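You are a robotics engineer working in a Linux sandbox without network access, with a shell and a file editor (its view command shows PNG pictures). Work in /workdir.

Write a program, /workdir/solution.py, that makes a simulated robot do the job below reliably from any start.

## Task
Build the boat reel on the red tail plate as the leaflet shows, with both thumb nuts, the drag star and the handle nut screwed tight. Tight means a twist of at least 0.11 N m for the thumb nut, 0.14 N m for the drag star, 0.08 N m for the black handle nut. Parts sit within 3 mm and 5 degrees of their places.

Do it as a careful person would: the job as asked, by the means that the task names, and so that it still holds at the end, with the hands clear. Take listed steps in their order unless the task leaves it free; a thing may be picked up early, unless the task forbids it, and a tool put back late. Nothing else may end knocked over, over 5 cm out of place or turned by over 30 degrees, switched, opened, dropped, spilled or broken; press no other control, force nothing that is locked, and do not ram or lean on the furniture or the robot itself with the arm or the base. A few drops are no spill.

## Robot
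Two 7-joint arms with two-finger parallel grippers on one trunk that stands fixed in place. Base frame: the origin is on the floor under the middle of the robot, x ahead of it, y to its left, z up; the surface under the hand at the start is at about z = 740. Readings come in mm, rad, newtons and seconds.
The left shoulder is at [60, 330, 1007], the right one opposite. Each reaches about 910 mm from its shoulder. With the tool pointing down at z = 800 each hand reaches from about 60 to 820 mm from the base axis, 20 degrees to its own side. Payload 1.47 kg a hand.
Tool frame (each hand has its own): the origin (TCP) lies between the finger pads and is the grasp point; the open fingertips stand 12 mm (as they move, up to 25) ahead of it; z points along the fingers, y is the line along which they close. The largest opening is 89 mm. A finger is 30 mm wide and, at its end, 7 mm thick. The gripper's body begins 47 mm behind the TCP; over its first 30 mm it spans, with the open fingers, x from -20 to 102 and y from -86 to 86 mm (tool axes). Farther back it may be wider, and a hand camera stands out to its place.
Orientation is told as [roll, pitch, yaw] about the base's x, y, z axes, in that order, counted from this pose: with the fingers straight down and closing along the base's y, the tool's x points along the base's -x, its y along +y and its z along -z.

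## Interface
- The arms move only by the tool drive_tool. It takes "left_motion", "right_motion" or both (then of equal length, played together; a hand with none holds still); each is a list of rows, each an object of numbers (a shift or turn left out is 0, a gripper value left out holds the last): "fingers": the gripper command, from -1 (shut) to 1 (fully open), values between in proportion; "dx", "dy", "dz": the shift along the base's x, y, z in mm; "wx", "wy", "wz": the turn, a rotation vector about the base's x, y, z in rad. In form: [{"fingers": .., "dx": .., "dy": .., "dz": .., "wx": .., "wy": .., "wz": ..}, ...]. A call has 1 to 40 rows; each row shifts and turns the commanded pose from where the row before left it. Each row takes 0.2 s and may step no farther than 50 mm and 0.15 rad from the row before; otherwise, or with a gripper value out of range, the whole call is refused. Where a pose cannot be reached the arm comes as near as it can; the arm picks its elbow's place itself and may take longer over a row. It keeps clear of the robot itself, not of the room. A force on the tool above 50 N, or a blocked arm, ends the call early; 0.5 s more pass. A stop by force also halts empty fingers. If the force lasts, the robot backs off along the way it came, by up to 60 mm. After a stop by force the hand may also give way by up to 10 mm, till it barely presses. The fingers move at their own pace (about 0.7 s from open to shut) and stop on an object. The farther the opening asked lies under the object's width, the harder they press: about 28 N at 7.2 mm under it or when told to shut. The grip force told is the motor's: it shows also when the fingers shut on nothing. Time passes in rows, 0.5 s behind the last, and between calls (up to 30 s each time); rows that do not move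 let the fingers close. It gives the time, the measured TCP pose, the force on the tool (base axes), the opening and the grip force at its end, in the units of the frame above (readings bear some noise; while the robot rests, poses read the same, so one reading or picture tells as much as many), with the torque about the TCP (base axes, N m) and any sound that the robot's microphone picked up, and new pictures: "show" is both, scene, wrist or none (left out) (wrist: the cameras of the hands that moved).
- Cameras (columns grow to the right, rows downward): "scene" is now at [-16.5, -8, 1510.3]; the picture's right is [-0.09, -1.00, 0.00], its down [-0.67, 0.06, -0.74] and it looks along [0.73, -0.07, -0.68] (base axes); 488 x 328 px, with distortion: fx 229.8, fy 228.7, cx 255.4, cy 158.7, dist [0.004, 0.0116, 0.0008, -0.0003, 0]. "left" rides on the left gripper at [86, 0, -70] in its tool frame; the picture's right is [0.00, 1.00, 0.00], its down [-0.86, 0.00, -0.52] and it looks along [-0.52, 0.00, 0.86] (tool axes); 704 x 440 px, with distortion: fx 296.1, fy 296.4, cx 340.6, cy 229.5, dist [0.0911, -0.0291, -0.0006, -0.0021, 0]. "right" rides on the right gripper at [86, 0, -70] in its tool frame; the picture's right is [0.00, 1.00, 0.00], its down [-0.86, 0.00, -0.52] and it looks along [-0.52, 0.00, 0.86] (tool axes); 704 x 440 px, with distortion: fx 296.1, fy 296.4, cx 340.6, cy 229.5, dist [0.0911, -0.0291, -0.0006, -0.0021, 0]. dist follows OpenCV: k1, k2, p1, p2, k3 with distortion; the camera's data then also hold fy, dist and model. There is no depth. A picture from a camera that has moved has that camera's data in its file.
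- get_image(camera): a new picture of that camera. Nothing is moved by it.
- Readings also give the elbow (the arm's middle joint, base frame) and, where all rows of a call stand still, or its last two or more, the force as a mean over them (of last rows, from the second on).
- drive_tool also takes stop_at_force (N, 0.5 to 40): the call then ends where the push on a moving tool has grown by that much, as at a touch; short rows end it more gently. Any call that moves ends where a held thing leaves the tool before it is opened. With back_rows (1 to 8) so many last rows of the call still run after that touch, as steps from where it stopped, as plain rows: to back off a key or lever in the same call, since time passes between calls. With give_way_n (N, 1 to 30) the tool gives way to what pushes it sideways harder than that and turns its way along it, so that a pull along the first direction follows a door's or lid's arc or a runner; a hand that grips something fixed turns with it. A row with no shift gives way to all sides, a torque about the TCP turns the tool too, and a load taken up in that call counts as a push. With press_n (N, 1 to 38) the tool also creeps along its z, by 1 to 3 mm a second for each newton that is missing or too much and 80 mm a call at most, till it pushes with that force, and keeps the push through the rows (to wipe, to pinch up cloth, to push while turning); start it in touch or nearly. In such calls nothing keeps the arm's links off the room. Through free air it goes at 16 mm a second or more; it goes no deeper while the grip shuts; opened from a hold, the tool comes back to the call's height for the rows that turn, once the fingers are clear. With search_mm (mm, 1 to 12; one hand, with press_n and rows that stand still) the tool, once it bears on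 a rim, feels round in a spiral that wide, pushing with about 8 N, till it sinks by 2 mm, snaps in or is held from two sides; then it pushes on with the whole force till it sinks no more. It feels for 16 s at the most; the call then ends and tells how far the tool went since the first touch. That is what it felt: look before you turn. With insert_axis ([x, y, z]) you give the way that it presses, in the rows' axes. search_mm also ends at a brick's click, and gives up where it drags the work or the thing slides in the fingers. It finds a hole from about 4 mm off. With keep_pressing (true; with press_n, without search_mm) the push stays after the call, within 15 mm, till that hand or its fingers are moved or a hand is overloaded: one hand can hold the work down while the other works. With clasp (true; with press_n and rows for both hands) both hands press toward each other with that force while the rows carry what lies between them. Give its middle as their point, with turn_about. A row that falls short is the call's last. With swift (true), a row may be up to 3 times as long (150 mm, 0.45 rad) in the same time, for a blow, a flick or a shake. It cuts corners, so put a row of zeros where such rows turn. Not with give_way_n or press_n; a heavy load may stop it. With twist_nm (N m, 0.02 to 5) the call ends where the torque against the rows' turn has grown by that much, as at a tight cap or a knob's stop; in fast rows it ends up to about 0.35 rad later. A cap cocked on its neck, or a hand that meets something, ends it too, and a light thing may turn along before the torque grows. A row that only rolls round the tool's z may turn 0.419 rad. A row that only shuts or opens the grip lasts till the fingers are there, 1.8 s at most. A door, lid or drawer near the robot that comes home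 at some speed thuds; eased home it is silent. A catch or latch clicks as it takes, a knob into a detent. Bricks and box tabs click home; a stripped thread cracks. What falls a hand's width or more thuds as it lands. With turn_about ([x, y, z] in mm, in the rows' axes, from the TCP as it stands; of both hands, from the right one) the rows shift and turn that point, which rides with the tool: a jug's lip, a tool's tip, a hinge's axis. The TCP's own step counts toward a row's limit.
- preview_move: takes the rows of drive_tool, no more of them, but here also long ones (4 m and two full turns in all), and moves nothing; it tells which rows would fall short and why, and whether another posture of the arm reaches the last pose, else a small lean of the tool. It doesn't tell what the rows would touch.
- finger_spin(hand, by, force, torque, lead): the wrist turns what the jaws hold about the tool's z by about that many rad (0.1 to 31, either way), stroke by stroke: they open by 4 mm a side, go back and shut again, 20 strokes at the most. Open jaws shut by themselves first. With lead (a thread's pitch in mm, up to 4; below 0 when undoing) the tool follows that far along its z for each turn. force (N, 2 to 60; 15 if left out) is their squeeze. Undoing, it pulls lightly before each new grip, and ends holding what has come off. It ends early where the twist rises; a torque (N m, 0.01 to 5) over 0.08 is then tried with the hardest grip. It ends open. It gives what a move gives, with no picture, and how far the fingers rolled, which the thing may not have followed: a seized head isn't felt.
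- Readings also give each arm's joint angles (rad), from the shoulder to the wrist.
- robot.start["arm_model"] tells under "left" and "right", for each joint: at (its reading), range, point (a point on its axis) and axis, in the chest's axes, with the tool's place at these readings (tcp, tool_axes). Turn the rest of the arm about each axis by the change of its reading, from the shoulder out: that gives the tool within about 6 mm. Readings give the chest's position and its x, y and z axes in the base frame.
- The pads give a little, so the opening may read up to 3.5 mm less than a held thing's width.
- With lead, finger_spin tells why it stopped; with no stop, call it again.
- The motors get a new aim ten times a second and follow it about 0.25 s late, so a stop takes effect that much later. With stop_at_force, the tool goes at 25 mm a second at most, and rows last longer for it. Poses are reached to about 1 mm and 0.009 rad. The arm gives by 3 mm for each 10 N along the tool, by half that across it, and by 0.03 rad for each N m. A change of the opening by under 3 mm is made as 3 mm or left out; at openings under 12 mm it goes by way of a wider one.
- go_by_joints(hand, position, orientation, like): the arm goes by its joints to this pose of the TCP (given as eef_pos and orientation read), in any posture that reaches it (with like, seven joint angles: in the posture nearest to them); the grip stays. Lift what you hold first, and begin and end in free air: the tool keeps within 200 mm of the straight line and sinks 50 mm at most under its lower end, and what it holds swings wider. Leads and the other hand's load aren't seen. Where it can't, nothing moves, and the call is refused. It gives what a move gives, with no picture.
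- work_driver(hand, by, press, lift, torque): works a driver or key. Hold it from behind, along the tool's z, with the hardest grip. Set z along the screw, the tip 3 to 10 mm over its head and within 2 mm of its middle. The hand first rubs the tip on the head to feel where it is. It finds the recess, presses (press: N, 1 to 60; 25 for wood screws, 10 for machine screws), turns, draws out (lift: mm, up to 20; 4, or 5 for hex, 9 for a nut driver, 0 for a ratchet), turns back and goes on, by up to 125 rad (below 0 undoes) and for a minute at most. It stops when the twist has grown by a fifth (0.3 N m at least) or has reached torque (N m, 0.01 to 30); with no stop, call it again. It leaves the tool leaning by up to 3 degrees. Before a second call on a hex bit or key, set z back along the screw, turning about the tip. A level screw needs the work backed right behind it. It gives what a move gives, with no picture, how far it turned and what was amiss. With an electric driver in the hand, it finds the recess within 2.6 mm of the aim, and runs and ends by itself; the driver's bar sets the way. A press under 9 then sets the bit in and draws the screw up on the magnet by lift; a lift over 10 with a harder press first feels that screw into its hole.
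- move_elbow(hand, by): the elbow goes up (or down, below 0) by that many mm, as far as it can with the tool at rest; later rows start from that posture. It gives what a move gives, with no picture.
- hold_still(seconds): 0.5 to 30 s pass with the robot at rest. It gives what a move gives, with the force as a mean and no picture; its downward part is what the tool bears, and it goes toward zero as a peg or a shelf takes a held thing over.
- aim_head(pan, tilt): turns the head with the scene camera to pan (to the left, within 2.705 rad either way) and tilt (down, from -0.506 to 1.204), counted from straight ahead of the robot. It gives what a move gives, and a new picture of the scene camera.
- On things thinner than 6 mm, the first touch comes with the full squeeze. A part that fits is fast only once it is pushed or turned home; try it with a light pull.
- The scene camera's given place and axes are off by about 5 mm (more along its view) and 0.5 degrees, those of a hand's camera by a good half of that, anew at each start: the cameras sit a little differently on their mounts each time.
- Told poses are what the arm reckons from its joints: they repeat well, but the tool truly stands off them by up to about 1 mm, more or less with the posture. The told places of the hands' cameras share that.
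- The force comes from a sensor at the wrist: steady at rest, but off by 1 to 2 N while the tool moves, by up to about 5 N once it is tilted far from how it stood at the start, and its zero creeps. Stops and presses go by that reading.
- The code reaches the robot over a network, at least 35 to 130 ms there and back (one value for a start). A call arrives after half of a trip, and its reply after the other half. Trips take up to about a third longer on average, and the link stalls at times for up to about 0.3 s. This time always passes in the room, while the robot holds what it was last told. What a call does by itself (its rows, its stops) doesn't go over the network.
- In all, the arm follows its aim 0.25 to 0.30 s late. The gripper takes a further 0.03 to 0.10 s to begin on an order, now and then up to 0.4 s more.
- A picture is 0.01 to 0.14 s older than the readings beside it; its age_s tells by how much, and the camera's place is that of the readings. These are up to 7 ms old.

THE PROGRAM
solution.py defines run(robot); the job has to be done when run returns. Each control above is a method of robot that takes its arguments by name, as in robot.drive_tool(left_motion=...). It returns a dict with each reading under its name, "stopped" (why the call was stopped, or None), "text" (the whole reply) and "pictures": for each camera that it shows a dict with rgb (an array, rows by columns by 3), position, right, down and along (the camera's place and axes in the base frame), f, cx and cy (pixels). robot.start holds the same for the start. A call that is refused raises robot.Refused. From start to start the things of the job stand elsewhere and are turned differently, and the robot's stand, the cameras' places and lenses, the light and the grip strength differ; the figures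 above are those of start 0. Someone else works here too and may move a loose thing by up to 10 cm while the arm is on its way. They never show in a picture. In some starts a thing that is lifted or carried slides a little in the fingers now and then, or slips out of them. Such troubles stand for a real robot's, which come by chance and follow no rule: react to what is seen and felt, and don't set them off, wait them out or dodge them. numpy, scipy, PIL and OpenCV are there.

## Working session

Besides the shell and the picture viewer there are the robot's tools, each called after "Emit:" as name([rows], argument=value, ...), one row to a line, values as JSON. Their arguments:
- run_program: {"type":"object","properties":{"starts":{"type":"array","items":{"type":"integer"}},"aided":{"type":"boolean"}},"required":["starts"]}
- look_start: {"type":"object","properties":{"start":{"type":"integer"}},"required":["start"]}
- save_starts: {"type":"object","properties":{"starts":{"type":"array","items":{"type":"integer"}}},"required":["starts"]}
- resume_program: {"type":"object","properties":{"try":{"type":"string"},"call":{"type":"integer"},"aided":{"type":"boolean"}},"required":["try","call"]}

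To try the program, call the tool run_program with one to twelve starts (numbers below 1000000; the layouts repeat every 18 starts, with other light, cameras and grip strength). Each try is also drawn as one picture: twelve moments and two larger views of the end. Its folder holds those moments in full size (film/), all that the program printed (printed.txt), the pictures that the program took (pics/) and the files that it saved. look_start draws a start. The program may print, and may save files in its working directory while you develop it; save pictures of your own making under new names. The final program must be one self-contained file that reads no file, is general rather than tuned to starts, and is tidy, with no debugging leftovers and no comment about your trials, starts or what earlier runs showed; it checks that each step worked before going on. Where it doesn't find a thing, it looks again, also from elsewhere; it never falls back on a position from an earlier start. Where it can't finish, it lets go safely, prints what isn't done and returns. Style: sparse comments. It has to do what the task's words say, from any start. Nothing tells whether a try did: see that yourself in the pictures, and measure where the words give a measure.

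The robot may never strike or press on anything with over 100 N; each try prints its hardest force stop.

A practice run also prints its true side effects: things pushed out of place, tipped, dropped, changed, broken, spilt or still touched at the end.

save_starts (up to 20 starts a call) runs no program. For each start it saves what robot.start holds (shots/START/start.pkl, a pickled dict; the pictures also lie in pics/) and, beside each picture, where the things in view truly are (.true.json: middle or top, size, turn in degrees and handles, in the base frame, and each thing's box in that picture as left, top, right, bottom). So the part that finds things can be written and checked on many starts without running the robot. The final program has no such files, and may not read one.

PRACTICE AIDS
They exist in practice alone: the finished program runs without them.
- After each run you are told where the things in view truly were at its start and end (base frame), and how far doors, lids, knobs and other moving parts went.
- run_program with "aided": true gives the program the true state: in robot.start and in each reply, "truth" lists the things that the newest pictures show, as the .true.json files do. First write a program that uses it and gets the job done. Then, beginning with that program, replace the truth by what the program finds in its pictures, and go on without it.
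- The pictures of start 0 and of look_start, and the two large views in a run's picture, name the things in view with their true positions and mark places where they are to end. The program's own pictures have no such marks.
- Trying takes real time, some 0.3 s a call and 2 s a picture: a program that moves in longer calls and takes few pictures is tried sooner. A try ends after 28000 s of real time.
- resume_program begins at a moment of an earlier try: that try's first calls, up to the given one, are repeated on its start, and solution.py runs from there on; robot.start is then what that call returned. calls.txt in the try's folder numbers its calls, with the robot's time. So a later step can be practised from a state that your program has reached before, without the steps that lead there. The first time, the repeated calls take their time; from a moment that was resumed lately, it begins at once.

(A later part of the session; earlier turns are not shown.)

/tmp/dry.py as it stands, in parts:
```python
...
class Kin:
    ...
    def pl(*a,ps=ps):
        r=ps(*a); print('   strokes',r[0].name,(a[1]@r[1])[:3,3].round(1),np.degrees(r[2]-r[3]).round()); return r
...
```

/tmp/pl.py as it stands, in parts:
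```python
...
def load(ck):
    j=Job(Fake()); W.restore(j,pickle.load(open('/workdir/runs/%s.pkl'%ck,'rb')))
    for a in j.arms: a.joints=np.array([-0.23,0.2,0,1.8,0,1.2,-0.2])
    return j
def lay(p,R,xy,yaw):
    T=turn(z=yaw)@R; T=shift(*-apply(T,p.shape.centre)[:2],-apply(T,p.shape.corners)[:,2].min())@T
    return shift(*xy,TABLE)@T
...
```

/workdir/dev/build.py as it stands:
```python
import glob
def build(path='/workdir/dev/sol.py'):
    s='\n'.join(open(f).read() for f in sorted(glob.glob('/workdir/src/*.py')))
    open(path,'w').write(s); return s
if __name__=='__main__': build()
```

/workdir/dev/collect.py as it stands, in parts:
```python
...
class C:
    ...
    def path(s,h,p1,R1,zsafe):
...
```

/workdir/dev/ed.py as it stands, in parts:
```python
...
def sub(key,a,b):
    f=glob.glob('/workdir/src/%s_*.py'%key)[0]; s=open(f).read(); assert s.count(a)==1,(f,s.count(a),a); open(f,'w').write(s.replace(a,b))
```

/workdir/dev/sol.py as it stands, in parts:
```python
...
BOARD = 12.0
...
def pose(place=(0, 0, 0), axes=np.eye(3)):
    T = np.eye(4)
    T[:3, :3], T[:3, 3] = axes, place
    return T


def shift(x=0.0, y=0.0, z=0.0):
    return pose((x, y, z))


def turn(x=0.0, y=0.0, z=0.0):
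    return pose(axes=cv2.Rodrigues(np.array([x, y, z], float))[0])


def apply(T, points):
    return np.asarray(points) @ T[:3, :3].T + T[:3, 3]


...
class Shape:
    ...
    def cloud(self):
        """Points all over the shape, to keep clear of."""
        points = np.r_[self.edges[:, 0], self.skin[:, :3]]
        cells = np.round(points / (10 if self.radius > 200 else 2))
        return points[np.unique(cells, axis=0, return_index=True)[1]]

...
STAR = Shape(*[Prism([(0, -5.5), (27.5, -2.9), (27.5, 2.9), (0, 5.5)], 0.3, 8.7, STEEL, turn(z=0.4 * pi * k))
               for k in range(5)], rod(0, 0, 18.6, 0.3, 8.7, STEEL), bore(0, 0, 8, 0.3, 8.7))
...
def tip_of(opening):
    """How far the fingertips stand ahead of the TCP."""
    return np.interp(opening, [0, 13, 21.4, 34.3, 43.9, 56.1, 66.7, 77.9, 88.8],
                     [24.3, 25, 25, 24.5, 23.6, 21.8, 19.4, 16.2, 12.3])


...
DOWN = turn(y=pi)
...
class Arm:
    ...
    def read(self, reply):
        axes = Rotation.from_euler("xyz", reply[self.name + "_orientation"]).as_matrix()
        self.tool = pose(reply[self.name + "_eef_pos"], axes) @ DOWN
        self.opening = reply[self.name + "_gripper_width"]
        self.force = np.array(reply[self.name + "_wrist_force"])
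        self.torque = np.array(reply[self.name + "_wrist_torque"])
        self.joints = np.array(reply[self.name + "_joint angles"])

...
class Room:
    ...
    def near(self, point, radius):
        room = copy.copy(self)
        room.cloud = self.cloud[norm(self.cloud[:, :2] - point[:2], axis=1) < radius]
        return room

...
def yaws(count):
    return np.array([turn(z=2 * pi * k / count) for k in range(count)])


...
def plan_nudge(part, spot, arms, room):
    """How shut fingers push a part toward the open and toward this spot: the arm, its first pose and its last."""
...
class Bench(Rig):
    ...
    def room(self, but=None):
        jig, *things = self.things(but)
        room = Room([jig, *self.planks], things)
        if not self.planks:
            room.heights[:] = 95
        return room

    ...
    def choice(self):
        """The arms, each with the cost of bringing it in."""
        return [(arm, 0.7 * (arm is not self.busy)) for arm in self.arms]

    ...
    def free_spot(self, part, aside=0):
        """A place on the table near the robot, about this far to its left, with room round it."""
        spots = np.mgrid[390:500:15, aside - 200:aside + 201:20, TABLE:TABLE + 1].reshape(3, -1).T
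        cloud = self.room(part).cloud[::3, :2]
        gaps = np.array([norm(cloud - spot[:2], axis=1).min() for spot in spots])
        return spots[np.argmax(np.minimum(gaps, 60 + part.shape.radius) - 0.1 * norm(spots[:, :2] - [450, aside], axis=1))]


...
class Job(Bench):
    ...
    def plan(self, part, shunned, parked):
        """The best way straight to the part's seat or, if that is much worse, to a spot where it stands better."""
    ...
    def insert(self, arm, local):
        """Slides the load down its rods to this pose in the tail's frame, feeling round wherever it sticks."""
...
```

```bash
cd /workdir; grep -v "^ *$" runs/031_start142/log.txt | cut -c1-220 | sed -n '25,140p'
```

```text
25 62.9   {'swift': True} r[460.5 151.5 888.8|-0.047 -0.723 -0.042] F[0.7 -0.2 0.2] M[0.02 0.09 0.02] w88.5 g0 
# SURVEY 23s [590.1 100.3 751.9] y0.0 TRUE 590 100 y0 z752 -1.8 -1.3 -1.2 -5.7 3.4 4.6 -2.9 1.7 0.4 1.3 -2.5 5.8 -4.5 -2.4
#    spool [524.3 524.0 761.2] t0 y-17 TRUE d[-0.3 0.0 -0.2] t0 y-31 z740
#    foot [474.1 318.1 762.0] t0 y1 TRUE d[-0.1 -0.1 -0.0] t0 y0 z740
#    pillar [580.0 305.0 773.9] t0 y-19 TRUE d[-0.0 0.0 0.1] t0 y104 z752
#    pillar [474.2 208.1 761.9] t0 y120 TRUE d[-0.2 -0.1 0.1] t0 y-127 z740
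#    bridge plate [656.1 419.7 794.0] t1 y-0 TRUE d[-0.1 0.3 0.0] t0 y0 z760
#    pinion [662.9 235.1 758.0] t0 y14 TRUE d[0.1 -0.1 -0.0] t0 y-114 z752
#    main gear [820.2 361.4 744.0] t0 y-46 TRUE d[0.8 -0.4 -0.0] t0 y179 z740
#    drag washer [542.1 -39.6 760.4] t4 y62 TRUE d[-0.1 -0.4 -0.4] t0 y0 z759
#    spacer [706.9 145.4 750.5] t0 y82 TRUE d[0.1 -0.4 -0.5] t0 y-91 z740
#    side cover [671.3 -49.1 767.0] t0 y-177 TRUE d[-0.3 -0.9 -0.0] t0 y-178 z752
#    thumb nut [469.5 -93.2 744.8] t0 y-120 TRUE d[-0.5 0.2 0.2] t0 y-82 z740
#    thumb nut [485.8 163.5 744.8] t0 y-105 TRUE d[0.2 -0.5 0.2] t0 y-45 z740
#    drag star [719.1 -181.5 754.1] t21 y-132 TRUE d[-1.1 -0.5 -0.1] t23 y-132 z735
#    crank [645.1 -244.6 768.8] t0 y0 TRUE d[-0.1 -0.4 0.2] t0 y0 z752
#    handle nut [498.0 -334.4 747.4] t0 y-44 TRUE d[-1.0 -0.6 0.6] t0 y-9 z740
26 84.1   {'swift': True} r[709.6 -182.9 827.1|0.021 -0.005 -1.986] F[0.4 0.1 -0.1] M[-0.02 0.05 0.01] w88.5 g0 
27 86.4   {'swift': True} r[671.6 -220.0 841.7|-0.400 -0.206 2.911] F[-0.3 0.3 0.4] M[-0.07 -0.04 -0.01] w88.5 g0 
28 91.1   {'swift': True} r[700.1 -161.2 829.6|-0.024 -0.534 -0.599] F[0.1 -0.3 -0.1] M[0.03 -0.01 0.02] w88.5 g0 
# INSPECT 1s drag star True [720.6 -181.7 754.1] t23 y-64 TRUE d[-2.6 -0.3 -0.1] t23 y-132 z735
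29 93.2   {'swift': True} r[704.0 -186.5 845.1|0.175 -0.326 -1.498] F[0.2 -0.2 0.3] M[0.04 0.03 0.00] w88.5 g0 
30 95.9   {'swift': True} r[682.3 -259.3 827.0|-0.510 0.037 -2.702] F[0.0 0.1 0.0] M[-0.02 0.01 0.02] w88.5 g0 
31 98.9   {'swift': True} r[718.4 -171.6 825.3|0.100 0.105 -2.691] F[0.1 0.0 0.1] M[0.00 0.01 -0.01] w88.5 g0 
# INSPECT 1s drag star True [720.0 -178.6 754.0] t158 y83 TRUE d[-2.0 -3.4 -0.0] t23 y-132 z735
# PLAN 7s drag star right PARK c7.1 [711 -172 776 ln36 sp529 ro-1.3] [423 19 781 ln42 sp576 ro0.5] goal z764 t84 tipz -0.0
32 108.5   {'swift': True} r[685.5 -151.9 821.2|0.204 0.590 2.832] F[-0.4 -0.2 0.0] M[0.01 -0.04 0.03] w66.5 g0 
33 110.6   {'stop_at_force': 5} r[701.6 -163.1 794.5|0.204 0.590 2.832] F[0.0 0.3 -0.1] M[-0.04 -0.02 -0.02] w66.5 g0 
34 113.0   {'stop_at_force': 4} r[711.3 -171.1 776.8|0.205 0.590 2.824] F[0.3 -0.2 0.2] M[0.03 0.04 -0.01] w66.5 g0 
35 114.7    r[711.3 -171.1 776.8|0.205 0.590 2.824] F[0.5 0.0 0.1] M[0.02 0.06 -0.02] w54.0 g28 
36 117.7    r[711.6 -171.7 811.8|0.205 0.590 2.824] F[0.4 0.2 -0.2] M[-0.01 0.05 -0.03] w54.0 g28 
# PICK True
37 122.4   {'swift': True} r[424.0 19.7 805.8|0.007 -0.733 -1.657] F[-0.1 0.0 -0.1] M[0.03 0.00 0.02] w54.0 g28 
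# GRIP moved -1.0 0.7 0.0 0.0 0.0 0.0 e0.68 n120 [421.5 0.1 788.9] t84 y173 TRUE d[3.5 -2.1 0.1] t97 y-2 z755
38 123.2    r[423.2 19.3 807.0|-0.002 -0.733 -1.651] F[0.2 -0.2 -0.7] M[0.00 0.04 -0.02] w54.0 g27 
39 127.0   {'stop_at_force': 3} r[423.2 19.4 781.5|-0.003 -0.735 -1.649] F[-0.3 0.0 0.8] M[0.01 0.00 0.04] w54.0 g27 ["stopped in row 14 (right hand): the force on the tool changed by as much as was asked; the commanded 
40 128.0    r[423.2 19.3 781.4|-0.003 -0.735 -1.649] F[-0.2 -0.2 0.1] M[0.04 0.00 0.03] w62.8 g0 
41 130.2    r[426.3 56.3 821.9|-0.005 -0.735 -1.649] F[0.3 0.2 0.6] M[0.04 0.04 -0.03] w62.8 g0 
42 132.8   {'swift': True} r[432.7 -2.6 833.4|-0.288 -0.011 -1.745] F[0.1 -0.2 0.4] M[0.03 0.01 0.00] w88.8 g0 
43 135.3   {'swift': True} r[432.9 -32.4 824.5|-0.265 -0.110 -3.138] F[0.3 -0.1 0.0] M[0.01 0.04 0.03] w88.8 g0 
# INSPECT 1s drag star True [419.7 -30.7 744.5] t0 y121 TRUE d[2.3 -3.3 -0.5] t0 y-22 z740
# PLAN 0s drag star right  c0.8 [420 -39 765 ln0 sp387 ro0.8] [588 71 871 ln0 sp598 ro0.6] goal z846 t0 tipz 3.0
# RIGHTED drag star 1 [419.7 -30.7 744.5] t0 y121 TRUE d[2.3 -3.3 -0.5] t0 y-22 z740
44 137.6   {'swift': True} r[384.5 -53.3 841.8|-0.290 -0.262 2.896] F[0.5 0.0 0.4] M[-0.02 0.07 0.04] w88.8 g0 
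45 140.5   {'swift': True} r[405.6 -20.9 810.9|0.225 -0.043 -1.873] F[0.2 0.1 0.4] M[-0.01 0.04 0.00] w88.8 g0 
# INSPECT 0s drag star True [419.6 -30.9 744.5] t0 y121 TRUE d[2.4 -3.1 -0.5] t0 y-22 z740
46 142.7   {'swift': True} r[422.0 -23.7 813.9|0.187 -0.075 -3.095] F[0.3 -0.1 0.3] M[0.02 0.05 -0.01] w88.8 g0 
47 146.2   {'swift': True} r[398.6 -33.1 805.2|0.017 0.005 -1.178] F[0.1 -0.1 0.1] M[0.02 0.01 0.01] w88.8 g0 
# INSPECT 1s drag star True [421.9 -30.9 744.5] t180 y49 TRUE d[0.1 -3.1 -0.5] t0 y-22 z740
# PLAN 6s drag star right PARK c11.8 [419 -30 769 ln36 sp406 ro-1.0] [366 250 766 ln60 sp551 ro-2.1] goal z770 t84 tipz -2.0
48 157.3   {'swift': True} r[435.5 -57.1 813.2|0.002 -0.630 2.109] F[0.0 0.6 0.4] M[-0.10 -0.02 0.04] w65.5 g0 
49 159.3   {'stop_at_force': 5} r[425.9 -41.1 786.5|0.002 -0.630 2.109] F[0.2 0.1 0.2] M[-0.04 0.02 0.03] w65.5 g0 
50 161.8   {'stop_at_force': 4} r[419.5 -29.8 769.1|0.001 -0.629 2.108] F[0.1 -0.3 0.7] M[-0.04 -0.03 0.00] w65.5 g0 
51 163.5    r[419.3 -29.8 769.3|0.001 -0.630 2.108] F[0.2 -0.1 0.3] M[-0.01 0.01 0.02] w54.0 g28 
52 165.7    r[419.7 -29.7 804.6|0.001 -0.630 2.108] F[0.1 0.1 -0.2] M[-0.03 0.01 0.01] w54.0 g28 
# PICK True
53 170.4   {'swift': True} r[367.0 249.2 790.6|-0.002 1.053 3.063] F[0.3 0.0 -0.4] M[-0.01 0.01 0.00] w54.0 g28 
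# GRIP moved -0.8 3.0 0.1 0.0 0.0 0.0 e0.52 n135 [391.1 249.2 798.1] t84 y84 TRUE d[-0.1 -1.2 -0.1] t97 y95 z761
54 171.3    r[366.5 250.3 787.9|-0.002 1.053 3.063] F[0.5 0.0 -0.4] M[-0.01 0.01 -0.01] w54.0 g28 
55 174.9   {'stop_at_force': 3} r[366.4 250.1 764.1|-0.002 1.053 3.063] F[0.3 0.1 0.9] M[-0.02 0.07 -0.01] w54.0 g28 ["stopped in row 14 (right hand): the force on the tool changed by as much as was asked; the commanded 
56 175.9    r[366.4 250.1 764.0|0.000 1.053 3.063] F[0.3 -0.3 0.4] M[0.02 0.06 0.03] w62.5 g0 
57 177.1    r[354.0 250.6 771.3|0.000 1.053 3.063] F[0.4 -0.4 0.4] M[0.03 0.07 0.05] w62.5 g0 ["right hand out of reach, approached as far as the arm can: row 3 (row 3: the arm would meet the robot's body; short by 7.0 m
# REACH ['1.36 0.94 0.01 1.49 -1.30 1.11 2.33']
58 178.1   {'swift': True} r[354.1 250.7 772.1|0.000 1.053 3.063] F[0.1 0.2 0.3] M[-0.02 0.03 -0.02] w88.5 g0 ['right hand out of reach, approached as far as the arm can: row 1 (row 1: the arm would meet the other arm; s
# REACH ['1.37 0.92 0.02 1.50 -1.29 1.13 2.33']
59 179.1   {'swift': True} r[354.1 250.7 772.0|0.000 1.053 3.063] F[0.2 0.1 0.3] M[-0.02 0.04 -0.02] w88.5 g0 ['right hand out of reach, approached as far as the arm can: row 1 (row 1: the arm would meet the other arm; s
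# REACH ['1.37 0.92 0.02 1.50 -1.29 1.13 2.32']
60 180.1   {'swift': True} r[354.1 250.8 772.0|0.000 1.053 3.063] F[0.4 0.0 0.4] M[-0.01 0.06 -0.01] w88.5 g0 ['right hand out of reach, approached as far as the arm can: row 1 (row 1: the arm would meet the other arm; s
# REACH []
61 184.0  go_by_joints {'position': [540.0, -460.0, 980.0], 'orientation': [0, 0, 3.141592653589793], 'like': [-0.23, 0.2, 0, 1.8, 0, 1.2, -0.2]} r[539.4 -460.1 979.5|0.000 0.002 -3.140] F[-0.1 0.0 0.0] M[0.00 -0.01 0.00
62 187.8   {'swift': True} r[408.3 252.5 831.8|-0.122 -0.114 -2.995] F[-0.1 0.2 0.4] M[-0.05 -0.02 0.00] w88.5 g0 
63 189.9   {'swift': True} r[340.6 244.1 844.9|0.318 -0.096 -1.939] F[0.0 -0.2 0.5] M[0.05 0.02 0.01] w88.5 g0 
# INSPECT 1s drag star True [419.2 229.3 744.5] t0 y-148 TRUE d[3.8 0.7 -0.5] t0 y-4 z740
# PLAN 0s drag star right  c0.7 [415 227 764 ln0 sp585 ro-0.5] [588 71 870 ln0 sp598 ro0.7] goal z846 t0 tipz 2.0
# RIGHTED drag star 1 [419.2 229.3 744.5] t0 y-148 TRUE d[3.8 0.7 -0.5] t0 y-4 z740
64 192.6   {'swift': True} r[429.4 223.0 820.6|-0.120 -0.079 -2.318] F[-0.1 0.0 0.4] M[0.01 -0.04 0.00] w88.5 g0 
65 195.1   {'swift': True} r[399.8 182.5 849.4|0.368 -0.126 -1.188] F[0.3 0.2 0.1] M[-0.02 0.04 -0.01] w88.5 g0 
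# INSPECT 0s drag star True [419.4 231.1 744.5] t0 y140 TRUE d[3.6 -1.1 -0.5] t0 y-4 z740
66 198.6   {'swift': True} r[409.6 218.1 812.4|-0.152 -0.019 2.723] F[0.1 0.0 0.3] M[-0.01 0.01 0.00] w88.5 g0 
67 201.6   {'swift': True} r[396.5 206.8 818.8|0.296 -0.241 -0.988] F[0.2 -0.2 0.3] M[0.03 0.04 0.02] w88.5 g0 
# INSPECT 1s drag star True [421.5 228.5 744.5] t180 y-76 TRUE d[1.5 1.5 -0.5] t0 y-4 z740
# PLAN 6s drag star left PARK c13.4 [422 228 768 ln36 sp290 ro1.0] [397 -250 766 ln60 sp545 ro2.1] goal z770 t84 tipz -1.0
68 212.9   {'swift': True} r[540.2 -458.9 979.7|0.000 0.000 3.140] F[0.6 0.2 -0.4] M[-0.04 0.09 0.01] w88.5 g0 
69 216.0   {'swift': True} l[413.9 258.7 811.9|-0.002 -0.626 -1.333] F[-0.5 0.2 0.5] M[0.00 -0.05 0.04] w66.0 g0 
70 218.0   {'stop_at_force': 5} l[417.8 239.1 785.6|-0.002 -0.625 -1.334] F[-0.1 0.6 0.3] M[-0.05 0.01 -0.01] w66.0 g0 
71 220.6   {'stop_at_force': 4} l[421.9 227.7 768.0|-0.002 -0.627 -1.334] F[-0.4 0.6 -0.4] M[-0.12 -0.05 0.02] w66.0 g0 
72 222.1    l[422.0 227.9 768.0|-0.004 -0.634 -1.334] F[-1.0 0.4 3.0] M[-0.08 0.03 0.01] w54.0 g28 
73 224.3    l[421.3 226.8 803.1|-0.002 -0.634 -1.334] F[-0.2 0.5 -0.5] M[-0.09 -0.02 0.00] w54.0 g28 
# PICK True
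74 230.6   {'swift': True} l[397.8 -249.6 789.4|-0.002 1.042 3.135] F[-0.8 1.1 -1.1] M[-0.10 -0.13 -0.14] w54.0 g28 
# GRIP moved 0.6 -0.1 -0.0 -0.0 -0.0 -0.0 e0.61 n130 [421.2 -249.8 792.0] t84 y0 TRUE d[0.8 -1.2 1.0] t96 y-89 z759
75 231.4    l[396.3 -249.9 791.1|-0.002 1.042 3.135] F[-1.1 0.9 -1.0] M[-0.08 -0.14 -0.10] w54.0 g28 
76 234.8   {'stop_at_force': 3} l[396.8 -249.9 764.3|0.000 1.042 3.137] F[-1.2 1.0 -1.0] M[-0.11 -0.24 -0.12] w54.0 g28 
77 235.8    l[397.2 -249.5 764.2|-0.002 1.047 3.136] F[-1.1 1.4 -0.8] M[-0.13 -0.17 -0.19] w62.5 g0 
78 238.0    l[349.4 -249.4 791.7|-0.002 1.047 3.136] F[-0.9 1.6 -1.4] M[-0.13 -0.24 -0.20] w62.5 g0 
79 239.0   {'swift': True} l[349.1 -249.7 809.3|-0.002 1.046 3.136] F[-0.9 0.7 -0.9] M[-0.08 -0.18 -0.08] w88.5 g0 ['left hand out of reach, approached as far as the arm can: row 1 (row 1: the arm would meet the other ar
# REACH ['-1.04 -1.15 2.17 1.69 -0.37 0.57 1.87']
80 239.9   {'swift': True} l[349.1 -249.9 809.2|-0.002 1.047 3.136] F[-1.2 0.7 -0.9] M[-0.07 -0.20 -0.08] w88.5 g0 ['left hand out of reach, approached as far as the arm can: row 1 (row 1: the arm would meet the other ar
# REACH ['-1.03 -1.11 2.15 1.71 -0.37 0.58 1.85']
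81 240.9   {'swift': True} l[349.1 -249.9 809.2|-0.002 1.047 3.136] F[-1.3 0.7 -0.9] M[-0.08 -0.21 -0.09] w88.5 g0 ['left hand out of reach, approached as far as the arm can: row 1 (row 1: the arm would meet the other ar
# REACH []
82 245.6  go_by_joints {'position': [540.0, 460.0, 980.0], 'orientation': [0, 0, 3.141592653589793], 'like': [-0.23, 0.2, 0, 1.8, 0, 1.2, -0.2]} l[540.2 459.8 979.5|-0.002 0.004 3.141] F[-0.1 -0.1 0.1] M[0.00 -0.01 0.00]
83 249.4   {'swift': True} l[439.0 -233.3 825.5|0.270 0.101 2.480] F[-0.2 -0.4 0.3] M[0.05 -0.04 0.01] w88.5 g0 
84 252.2   {'swift': True} l[399.1 -262.7 827.2|-0.311 -0.047 1.496] F[-0.8 -0.2 -0.3] M[0.00 -0.12 0.01] w88.5 g0 
# INSPECT 1s drag star True [451.9 -231.3 744.5] t0 y143 TRUE d[2.1 -2.7 -0.5] t0 y-73 z740
# PLAN 0s drag star left  c0.8 [448 -228 764 ln0 sp604 ro0.3] [584 76 870 ln0 sp518 ro0.7] goal z846 t0 tipz 2.0
# RIGHTED drag star 1 [451.9 -231.3 744.5] t0 y143 TRUE d[2.1 -2.7 -0.5] t0 y-73 z740
85 257.1   {'swift': True} l[539.0 460.7 979.5|0.004 0.002 -3.140] F[-0.1 -0.2 -0.4] M[0.01 -0.01 0.00] w88.5 g0 
# END cpu 54
```

```bash
cd /workdir; sed -n '88,205p' runs/031_start133/log.txt | grep -v "swift" | cut -c1-150; cat /tmp/dry.out | tail -5; cat /tmp/pl.py
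```

```text
# NUDGE True [638.4 -184.6 749.6] t103 y-169 TRUE d[-29.4 0.6 -0.6] t105 y-89 z733
# INSPECT 1s spacer True [620.7 -183.4 757.3] t0 y123 TRUE d[1.3 0.4 -7.3] t105 y-86 z735
# PLAN 1s spacer right  c0.6 [618 -185 780 ln0 sp501 ro0.3] [638 -124 858 ln0 sp547 ro-0.1] goal z825 t0 tipz 8.0
65 199.2   {'stop_at_force': 5} r[618.7 -186.3 802.2|-0.002 -0.002 -2.613] F[-0.3 -0.3 0.1] M[0.02 -0.04 0.00] w26.4 g0 
66 202.3   {'stop_at_force': 4} r[619.0 -187.4 779.9|-0.002 0.000 -2.613] F[-0.1 -0.3 0.1] M[0.02 0.01 0.00] w26.8 g0 
67 203.5    r[619.6 -185.3 783.2|-0.002 0.005 -2.611] F[0.4 1.4 3.7] M[0.07 -0.03 0.02] w3.2 g25 
68 204.9    r[619.4 -185.5 783.2|-0.004 0.005 -2.611] F[-0.5 -0.3 0.0] M[0.05 -0.07 0.00] w26.0 g0 
69 206.7    r[618.7 -187.5 835.7|0.004 0.000 -2.613] F[-0.6 -0.3 0.3] M[0.03 -0.09 0.01] w26.0 g0 
# PICK False
# INSPECT 1s spacer True [628.2 -184.2 754.9] t27 y48 TRUE d[1.8 -3.8 -5.9] t105 y-63 z733
# PLAN 1s spacer right  c1.6 [626 -186 782 ln25 sp499 ro-1.1] [644 -136 859 ln50 sp565 ro-1.1] goal z825 t0 tipz 18.0
# RIGHTED spacer 0 [628.2 -184.2 754.9] t27 y48 TRUE d[1.8 -3.8 -5.9] t105 y-63 z733
# INSPECT 1s spacer True [630.8 -189.0 750.0] t105 y62 TRUE d[-0.8 1.0 -1.0] t105 y-63 z733
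# LAY spacer None
# INSPECT 1s spacer True [631.0 -189.2 750.0] t104 y57 TRUE d[-1.0 1.2 -1.0] t105 y-63 z733
# LAY spacer None
# INSPECT 1s spacer True [630.8 -188.9 749.9] t103 y-150 TRUE d[-0.8 0.9 -0.9] t105 y-63 z733
# LAY spacer None
# INSPECT 1s spacer True [630.8 -189.1 750.1] t103 y-130 TRUE d[-0.8 1.1 -1.1] t105 y-63 z733
# LAY spacer None
# INSPECT 1s spacer True [630.7 -188.7 749.7] t105 y-149 TRUE d[-0.7 0.7 -0.7] t105 y-63 z733
# PLAN NONE
89 272.4   {'stop_at_force': 4} r[659.2 -188.8 786.1|0.002 0.000 3.140] F[-0.1 -0.5 0.2] M[0.07 0.00 0.01] w0.0 g22 
90 275.8   {'stop_at_force': 4} r[624.3 -188.9 786.5|0.002 0.000 3.140] F[-0.3 -0.6 0.2] M[0.08 -0.03 0.00] w0.0 g23 ["stopped in row 14 (right hand):
91 277.6    r[624.6 -188.6 841.6|0.002 0.000 3.140] F[-0.3 -0.3 -0.2] M[0.05 -0.03 0.00] w0.0 g23 
# NUDGE True [595.0 -188.9 750.8] t105 y-149 TRUE d[35.0 0.9 -1.8] t105 y-63 z733
# INSPECT 1s spacer True [624.3 -185.8 750.1] t104 y11 TRUE d[-1.3 0.8 -1.1] t105 y-71 z731
# PLAN NONE
96 294.3   {'stop_at_force': 4} r[652.8 -185.9 785.7|0.005 0.000 -3.140] F[-0.3 -0.4 0.0] M[0.06 -0.04 0.03] w0.0 g23 
97 299.3   {'stop_at_force': 4} r[589.3 -186.0 785.8|-0.003 0.002 -3.140] F[-0.3 -0.4 0.0] M[0.05 -0.03 0.01] w0.0 g22 
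98 301.1    r[589.5 -186.4 841.2|-0.003 0.002 -3.140] F[0.0 -0.3 0.3] M[0.04 0.00 0.01] w0.0 g23 
# NUDGE True [560.3 -186.0 750.2] t104 y11 TRUE d[62.7 1.0 -1.2] t105 y-71 z731
# INSPECT 1s spacer False [618.5 -188.0 749.7] t104 y7 TRUE d[-1.5 1.0 0.3] t105 y-89 z731
# INSPECT 1s spacer True [618.1 -188.8 749.9] t107 y-7 TRUE d[-1.1 1.8 0.1] t105 y-89 z731
# PLAN NONE
108 333.3   {'stop_at_force': 4} r[646.6 -188.5 786.1|-0.002 0.000 3.140] F[-0.3 -0.5 0.4] M[0.07 -0.03 0.01] w0.0 g23 
109 338.3   {'stop_at_force': 4} r[582.6 -189.0 786.9|-0.002 0.000 3.138] F[-0.2 -0.4 0.1] M[0.04 -0.03 0.01] w0.0 g23 
110 340.1    r[583.1 -188.8 841.5|-0.002 0.000 3.138] F[-0.1 -0.4 0.1] M[0.05 -0.02 0.01] w0.0 g23 
# NUDGE True [554.2 -189.0 750.9] t107 y-7 TRUE d[62.8 2.0 -0.9] t105 y-89 z731
# INSPECT 1s spacer False [615.8 -187.2 749.7] t106 y34 TRUE d[-0.8 0.2 0.3] t105 y-99 z731
# INSPECT 1s spacer True [615.8 -188.7 750.0] t108 y15 TRUE d[-0.8 1.7 -0.0] t105 y-99 z731
# PLAN NONE
120 374.9   {'stop_at_force': 4} r[643.9 -193.7 785.6|0.002 0.002 2.970] F[-0.3 -0.2 0.2] M[0.02 -0.04 0.00] w0.0 g23 
121 379.7   {'stop_at_force': 4} r[581.1 -183.2 785.6|0.002 0.003 2.970] F[-0.2 -0.7 0.2] M[0.09 -0.01 0.01] w0.0 g23 
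122 381.5    r[581.2 -183.5 841.3|0.002 0.003 2.970] F[0.0 -0.5 0.3] M[0.07 0.01 0.01] w0.0 g23 
# NUDGE True [552.9 -178.2 749.5] t108 y15 TRUE d[62.1 -8.8 0.5] t105 y-99 z731
# INSPECT 2s spacer False [615.5 -185.9 749.9] t106 y178 TRUE d[-1.5 0.9 -0.9] t105 y-99 z731
# INSPECT 1s spacer True [615.5 -186.4 750.0] t103 y107 TRUE d[-1.5 1.4 -1.0] t105 y-99 z731
# PLAN NONE
132 414.5   {'stop_at_force': 4} r[643.8 -186.8 785.3|0.000 -0.001 -3.142] F[-0.2 -0.7 0.3] M[0.09 -0.03 0.01] w0.0 g23 
133 419.5   {'stop_at_force': 4} r[580.7 -186.4 785.8|0.000 0.000 -3.142] F[-0.4 -0.5 0.3] M[0.07 -0.05 0.02] w0.0 g23 
134 421.3    r[580.6 -186.9 841.8|0.000 0.000 3.142] F[-0.3 -0.4 0.4] M[0.05 -0.04 0.01] w0.0 g23 
# NUDGE True [552.6 -186.4 750.3] t103 y107 TRUE d[61.4 1.4 -1.3] t105 y-99 z731
# INSPECT 1s spacer False [615.0 -185.2 747.8] t110 y-153 TRUE d[-1.0 1.2 1.2] t105 y-99 z731
import sys,pickle,time; sys.path.insert(0,'/workdir/dev')
import recon; from recon import *
def load(ck):
    j=Job(Fake()); W.restore(j,pickle.load(open('/workdir/runs/%s.pkl'%ck,'rb')))
    for a in j.arms: a.joints=np.array([-0.23,0.2,0,1.8,0,1.2,-0.2])
    return j
def lay(p,R,xy,yaw):
    T=turn(z=yaw)@R; T=shift(*-apply(T,p.shape.centre)[:2],-apply(T,p.shape.corners)[:,2].min())@T
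    return shift(*xy,TABLE)@T
def chain(j,p,n=4):
    for k in range(n):
        P=j.plan(p,[],k)
        if not P or not P.parks: break
        p.pose=P.goal
        if tilt_of(p.pose)<np.radians(p.settles+8): p.pose=level(p.shape,p.pose,TABLE)
        print('   width',p.width)
if __name__=='__main__':
    w=sys.argv[1]
    if w=='foot':
        j=load('030_start110/ck234'); p=j.parts[1]
        for xy,yaw in(((450,-20),0.8),((508,104),0),((450,-20),2)):
            print('foot'); p.pose=lay(p,turn(x=pi/2),xy,yaw); print(p.pose[2]); chain(j,p)
    if w=='crank':
        j=load('030_start119/ck1343'); p=j.parts[13]
        for xy,yaw,t in(((459,-135),-2.5,81),((459,-135),0,-81),((480,100),1,81),((730,60),2,81)):
            print('crank'); p.pose=lay(p,turn(x=np.radians(t)),xy,yaw); chain(j,p)
    if w=='nut':
        j=load('030_start119/ck673')
        for i in (11,12):
            p=j.parts[i]; p.tracked=True
            a=j.arms[0]; S=sol_strokes=plan_strokes(p,j.tail@p.seat,[(a,0)],j.room(p)); grip=inv(S[1])@p.flip
            spot=j.free_spot(p); c,goal=to_table(p,spot,j.room(p),a,j.tail@p.seat@p.flip,inv(grip)); print(p.name,'aside',c,np.degrees(tilt_of(goal)),goal[:3,3])
            p.pose=goal; chain(j,p)
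```

```bash
cd /workdir; cat > /tmp/e1.py <<'EOF'
import sys; sys.path.insert(0,'/workdir/dev')
from ed import sub
sub('f','''        rests += [(3, part.settles + 6), (5, 84 if shape is STAR else 90), (18, 180)]
        rests += [(cost, a) for cost, a in ((6, 102), (7.5, 112)) if a < 148 - part.settles]
''','''        rests += [(3, part.settles + 6), (18, 180)]
        rests += [(cost, a) for cost, a in ((5, 90), (6, 102), (7.5, 112)) if a < 148 - part.settles]
''')
sub('f','''    walls = KDTree(room.cloud[room.cloud[:, 2] > low + 3, :2])
''','''    walls = KDTree(room.cloud[room.cloud[:, 2] > low + 3, :2])
    heights = [low + 1.5] + [low + BOARD + 2] * int(high - low > BOARD + 5)
''')
sub('f','''itertools.product(arms, yaws(4), np.linspace(low + 1.5, high - 3, 3)):
            tool = shift(*middle[:2], max(height, low + 1.5) + tip_of(0)) @ heading @ T @ DOWN''','''itertools.product(arms, yaws(4), heights):
            tool = shift(*middle[:2], height + tip_of(0)) @ heading @ T @ DOWN''')
EOF
cat dev/ed.py; python3 /tmp/e1.py; python3 dev/build.py; cat /tmp/dry.out | tail; ls runs/031_start133 runs/031_start142 | head -30; timeout 200 python3 /tmp/pl.py nut 2>&1 | cut -c1-200
```

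```text
import glob
def sub(key,a,b):
    f=glob.glob('/workdir/src/%s_*.py'%key)[0]; s=open(f).read(); assert s.count(a)==1,(f,s.count(a),a); open(f,'w').write(s.replace(a,b))
runs/031_start133:
calls.txt
film
film.png
log.pkl
log.txt
pics
printed.txt
solution.py

runs/031_start142:
calls.txt
film
film.png
log.pkl
log.txt
pics
printed.txt
solution.py
# STROKES ('left', '120 deg', '[550 -51 861 ln0 sp554 ro1.2]')
thumb nut aside 18.000004176613274 180.0 [450.   -0.  749.5]
# PLAN 8s thumb nut right PARK c14.5 [450 8 769 ln18 sp496 ro0.7] [413 250 767 ln60 sp548 ro-2.1] goal z755 t102 tipz 4.0
   width 18
# PLAN 2s thumb nut left PARK c6.3 [448 250 773 ln30 sp452 ro0.1] [438 -5 770 ln42 sp408 ro2.1] goal z748 t30 tipz 6.0
   width 18
# PLAN 1s thumb nut right  c0.6 [450 0 768 ln0 sp435 ro0.8] [552 -49 862 ln0 sp501 ro0.5] goal z834 t0 tipz 3.0
# STROKES ('left', '225 deg', '[591 -73 868 ln0 sp600 ro1.7]')
drag star aside 18.360011329355764 180.0 [391.3 -81.3 750.5]
# PLAN 8s drag star right PARK c19.1 [385 -85 766 ln6 sp357 ro-0.2] [386 -86 765 ln6 sp358 ro0.1] goal z749 t180 tipz 6.0
   width 54
# PLAN 7s drag star left PARK c19.8 [393 -75 764 ln0 sp448 ro-0.9] [387 -75 764 ln0 sp444 ro0.2] goal z749 t180 tipz 7.0
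   width 54
# PLAN 7s drag star right PARK c19.9 [394 -74 766 ln6 sp368 ro0.5] [397 -77 766 ln6 sp371 ro-0.1] goal z749 t180 tipz 5.0
   width 54
# PLAN 7s drag star left PARK c19.8 [397 -84 765 ln0 sp458 ro0.2] [396 -86 765 ln0 sp458 ro-0.1] goal z749 t180 tipz 6.0
   width 54
```

```bash
cd /workdir; cat > /tmp/pl2.py <<'EOF'
import sys; sys.argv=['x','none']+sys.argv[1:]
exec(open('/tmp/pl.py').read())
import sol
j=load('030_start119/ck673'); p=j.parts[12]; p.tracked=True
for ang in map(float,sys.argv[2:]):
    p.settles=ang-6
    for xy,yaw in (((450,0),0.3),((430,150),1.0)):
        p.pose=lay(p,p.flip,xy,yaw); print('angle',ang,xy); P=j.plan(p,[],1)
EOF
(timeout 250 python3 /tmp/pl2.py 74 77 2>&1 | cut -c1-200) & (timeout 250 python3 /tmp/pl2.py 79 81 2>&1 | cut -c1-200 > /tmp/o2) ; wait; cat /tmp/o2; tail -3 /tmp/dry.out
```

```text
angle 74.0 (450, 0)
# PLAN 8s drag star right PARK c19.1 [455 1 765 ln0 sp439 ro-0.4] [423 3 765 ln0 sp417 ro0.0] goal z749 t180 tipz 6.0
angle 74.0 (430, 150)
# PLAN 7s drag star right PARK c19.1 [433 154 765 ln0 sp535 ro0.1] [423 3 765 ln0 sp417 ro0.0] goal z749 t180 tipz 6.0
angle 77.0 (450, 0)
# PLAN 9s drag star right PARK c19.1 [455 1 765 ln0 sp439 ro-0.4] [423 3 765 ln0 sp417 ro0.0] goal z749 t180 tipz 6.0
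angle 77.0 (430, 150)
# PLAN 9s drag star right PARK c19.1 [433 154 765 ln0 sp535 ro0.1] [423 3 765 ln0 sp417 ro0.0] goal z749 t180 tipz 6.0
angle 79.0 (450, 0)
# PLAN 8s drag star right PARK c19.1 [455 1 765 ln0 sp439 ro-0.4] [423 3 765 ln0 sp417 ro0.0] goal z749 t180 tipz 6.0
angle 79.0 (430, 150)
# PLAN 7s drag star right PARK c19.1 [433 154 765 ln0 sp535 ro0.1] [423 3 765 ln0 sp417 ro0.0] goal z749 t180 tipz 6.0
angle 81.0 (450, 0)
# PLAN 9s drag star right PARK c10.6 [450 -3 768 ln36 sp474 ro0.9] [399 259 765 ln63 sp610 ro-2.0] goal z770 t81 tipz -1.0
angle 81.0 (430, 150)
# PLAN 9s drag star left PARK c9.8 [430 138 769 ln36 sp442 ro-0.6] [395 -255 771 ln63 sp575 ro2.1] goal z764 t81 tipz -2.0
crank 0.2
crank 0
[]
```

```bash
cd /workdir; cat > /tmp/e2.py <<'EOF'
import sys; sys.path.insert(0,'/workdir/dev')
from ed import sub
sub('f','''        rests += [(3, part.settles + 6), (18, 180)]
        rests += [(cost, a) for cost, a in ((5, 90), (6, 102), (7.5, 112)) if a < 148 - part.settles]
''','''        rests += [(3, part.settles + 6), (5, 81 if shape is STAR else 90), (18, 180)]
        rests += [(cost, a) for cost, a in ((6, 102), (7.5, 112)) if a < 148 - part.settles]
''')
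EOF
python3 /tmp/e2.py; python3 dev/build.py; cat > /tmp/pl3.py <<'EOF'
import sys; sys.argv=['x','none']
exec(open('/tmp/pl.py').read())
j=load('030_start110/ck234'); p=j.parts[8]
for x,yaw in ((-25,0),(20,0.4),(50,3)):
    p.pose=lay(p,turn(x=np.radians(105)),apply(j.jig,(x,-86,0))[:2],yaw)
    t=time.time(); r=plan_nudge(p,j.free_spot(p),j.choice(),j.room(p).near(p.pose[:3,3],400))
    print(apply(p.pose,p.shape.centre).round(),r and (r[0].side,r[1][:3,3].round(),r[2][:3,3].round()),round(time.time()-t,1))
EOF
timeout 200 python3 /tmp/pl3.py & timeout 400 python3 /tmp/dry.py > /tmp/dry.out 2>&1; wait; tail -30 /tmp/dry.out | cut -c1-160
```

```text
[616. -85. 750.] (-1, array([646., -85., 778.]), array([583., -85., 778.])) 0.4
[661. -85. 750.] (-1, array([689., -85., 778.]), array([626., -85., 778.])) 0.2
[691. -85. 750.] (-1, array([720., -85., 778.]), array([657., -85., 778.])) 0.2
crank robot 25 s, 11 calls, cpu 0 
   strokes left [590.1 -73.2 900.1] 225.0
handle nut robot 152 s, 64 calls, cpu 1 0.387
crank 0.6
crank 0.2
crank 0
[]
spool robot 32 s, 12 calls, cpu 10 
foot robot 34 s, 13 calls, cpu 1 
pillar robot 34 s, 12 calls, cpu 6 
pillar robot 33 s, 12 calls, cpu 3 
bridge plate robot 27 s, 11 calls, cpu 2 
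pinion robot 26 s, 11 calls, cpu 2 
main gear robot 35 s, 13 calls, cpu 5 
drag washer robot 30 s, 12 calls, cpu 3 
spacer robot 30 s, 12 calls, cpu 1 
side cover robot 32 s, 12 calls, cpu 2 
   strokes right [729.8 -48.8 862.9] 98.0
thumb nut robot 239 s, 136 calls, cpu 8 0.664
   strokes right [654.4 -48.8 861.2] 120.0
thumb nut robot 197 s, 111 calls, cpu 5 0.660
   strokes right [690.4 -71.8 868.3] 225.0
drag star robot 168 s, 70 calls, cpu 3 0.240
crank robot 25 s, 11 calls, cpu 0 
   strokes right [690.4 -71.8 900.2] 225.0
handle nut robot 149 s, 63 calls, cpu 1 0.378
crank 0.6
crank 0.2
crank 0
[]
```

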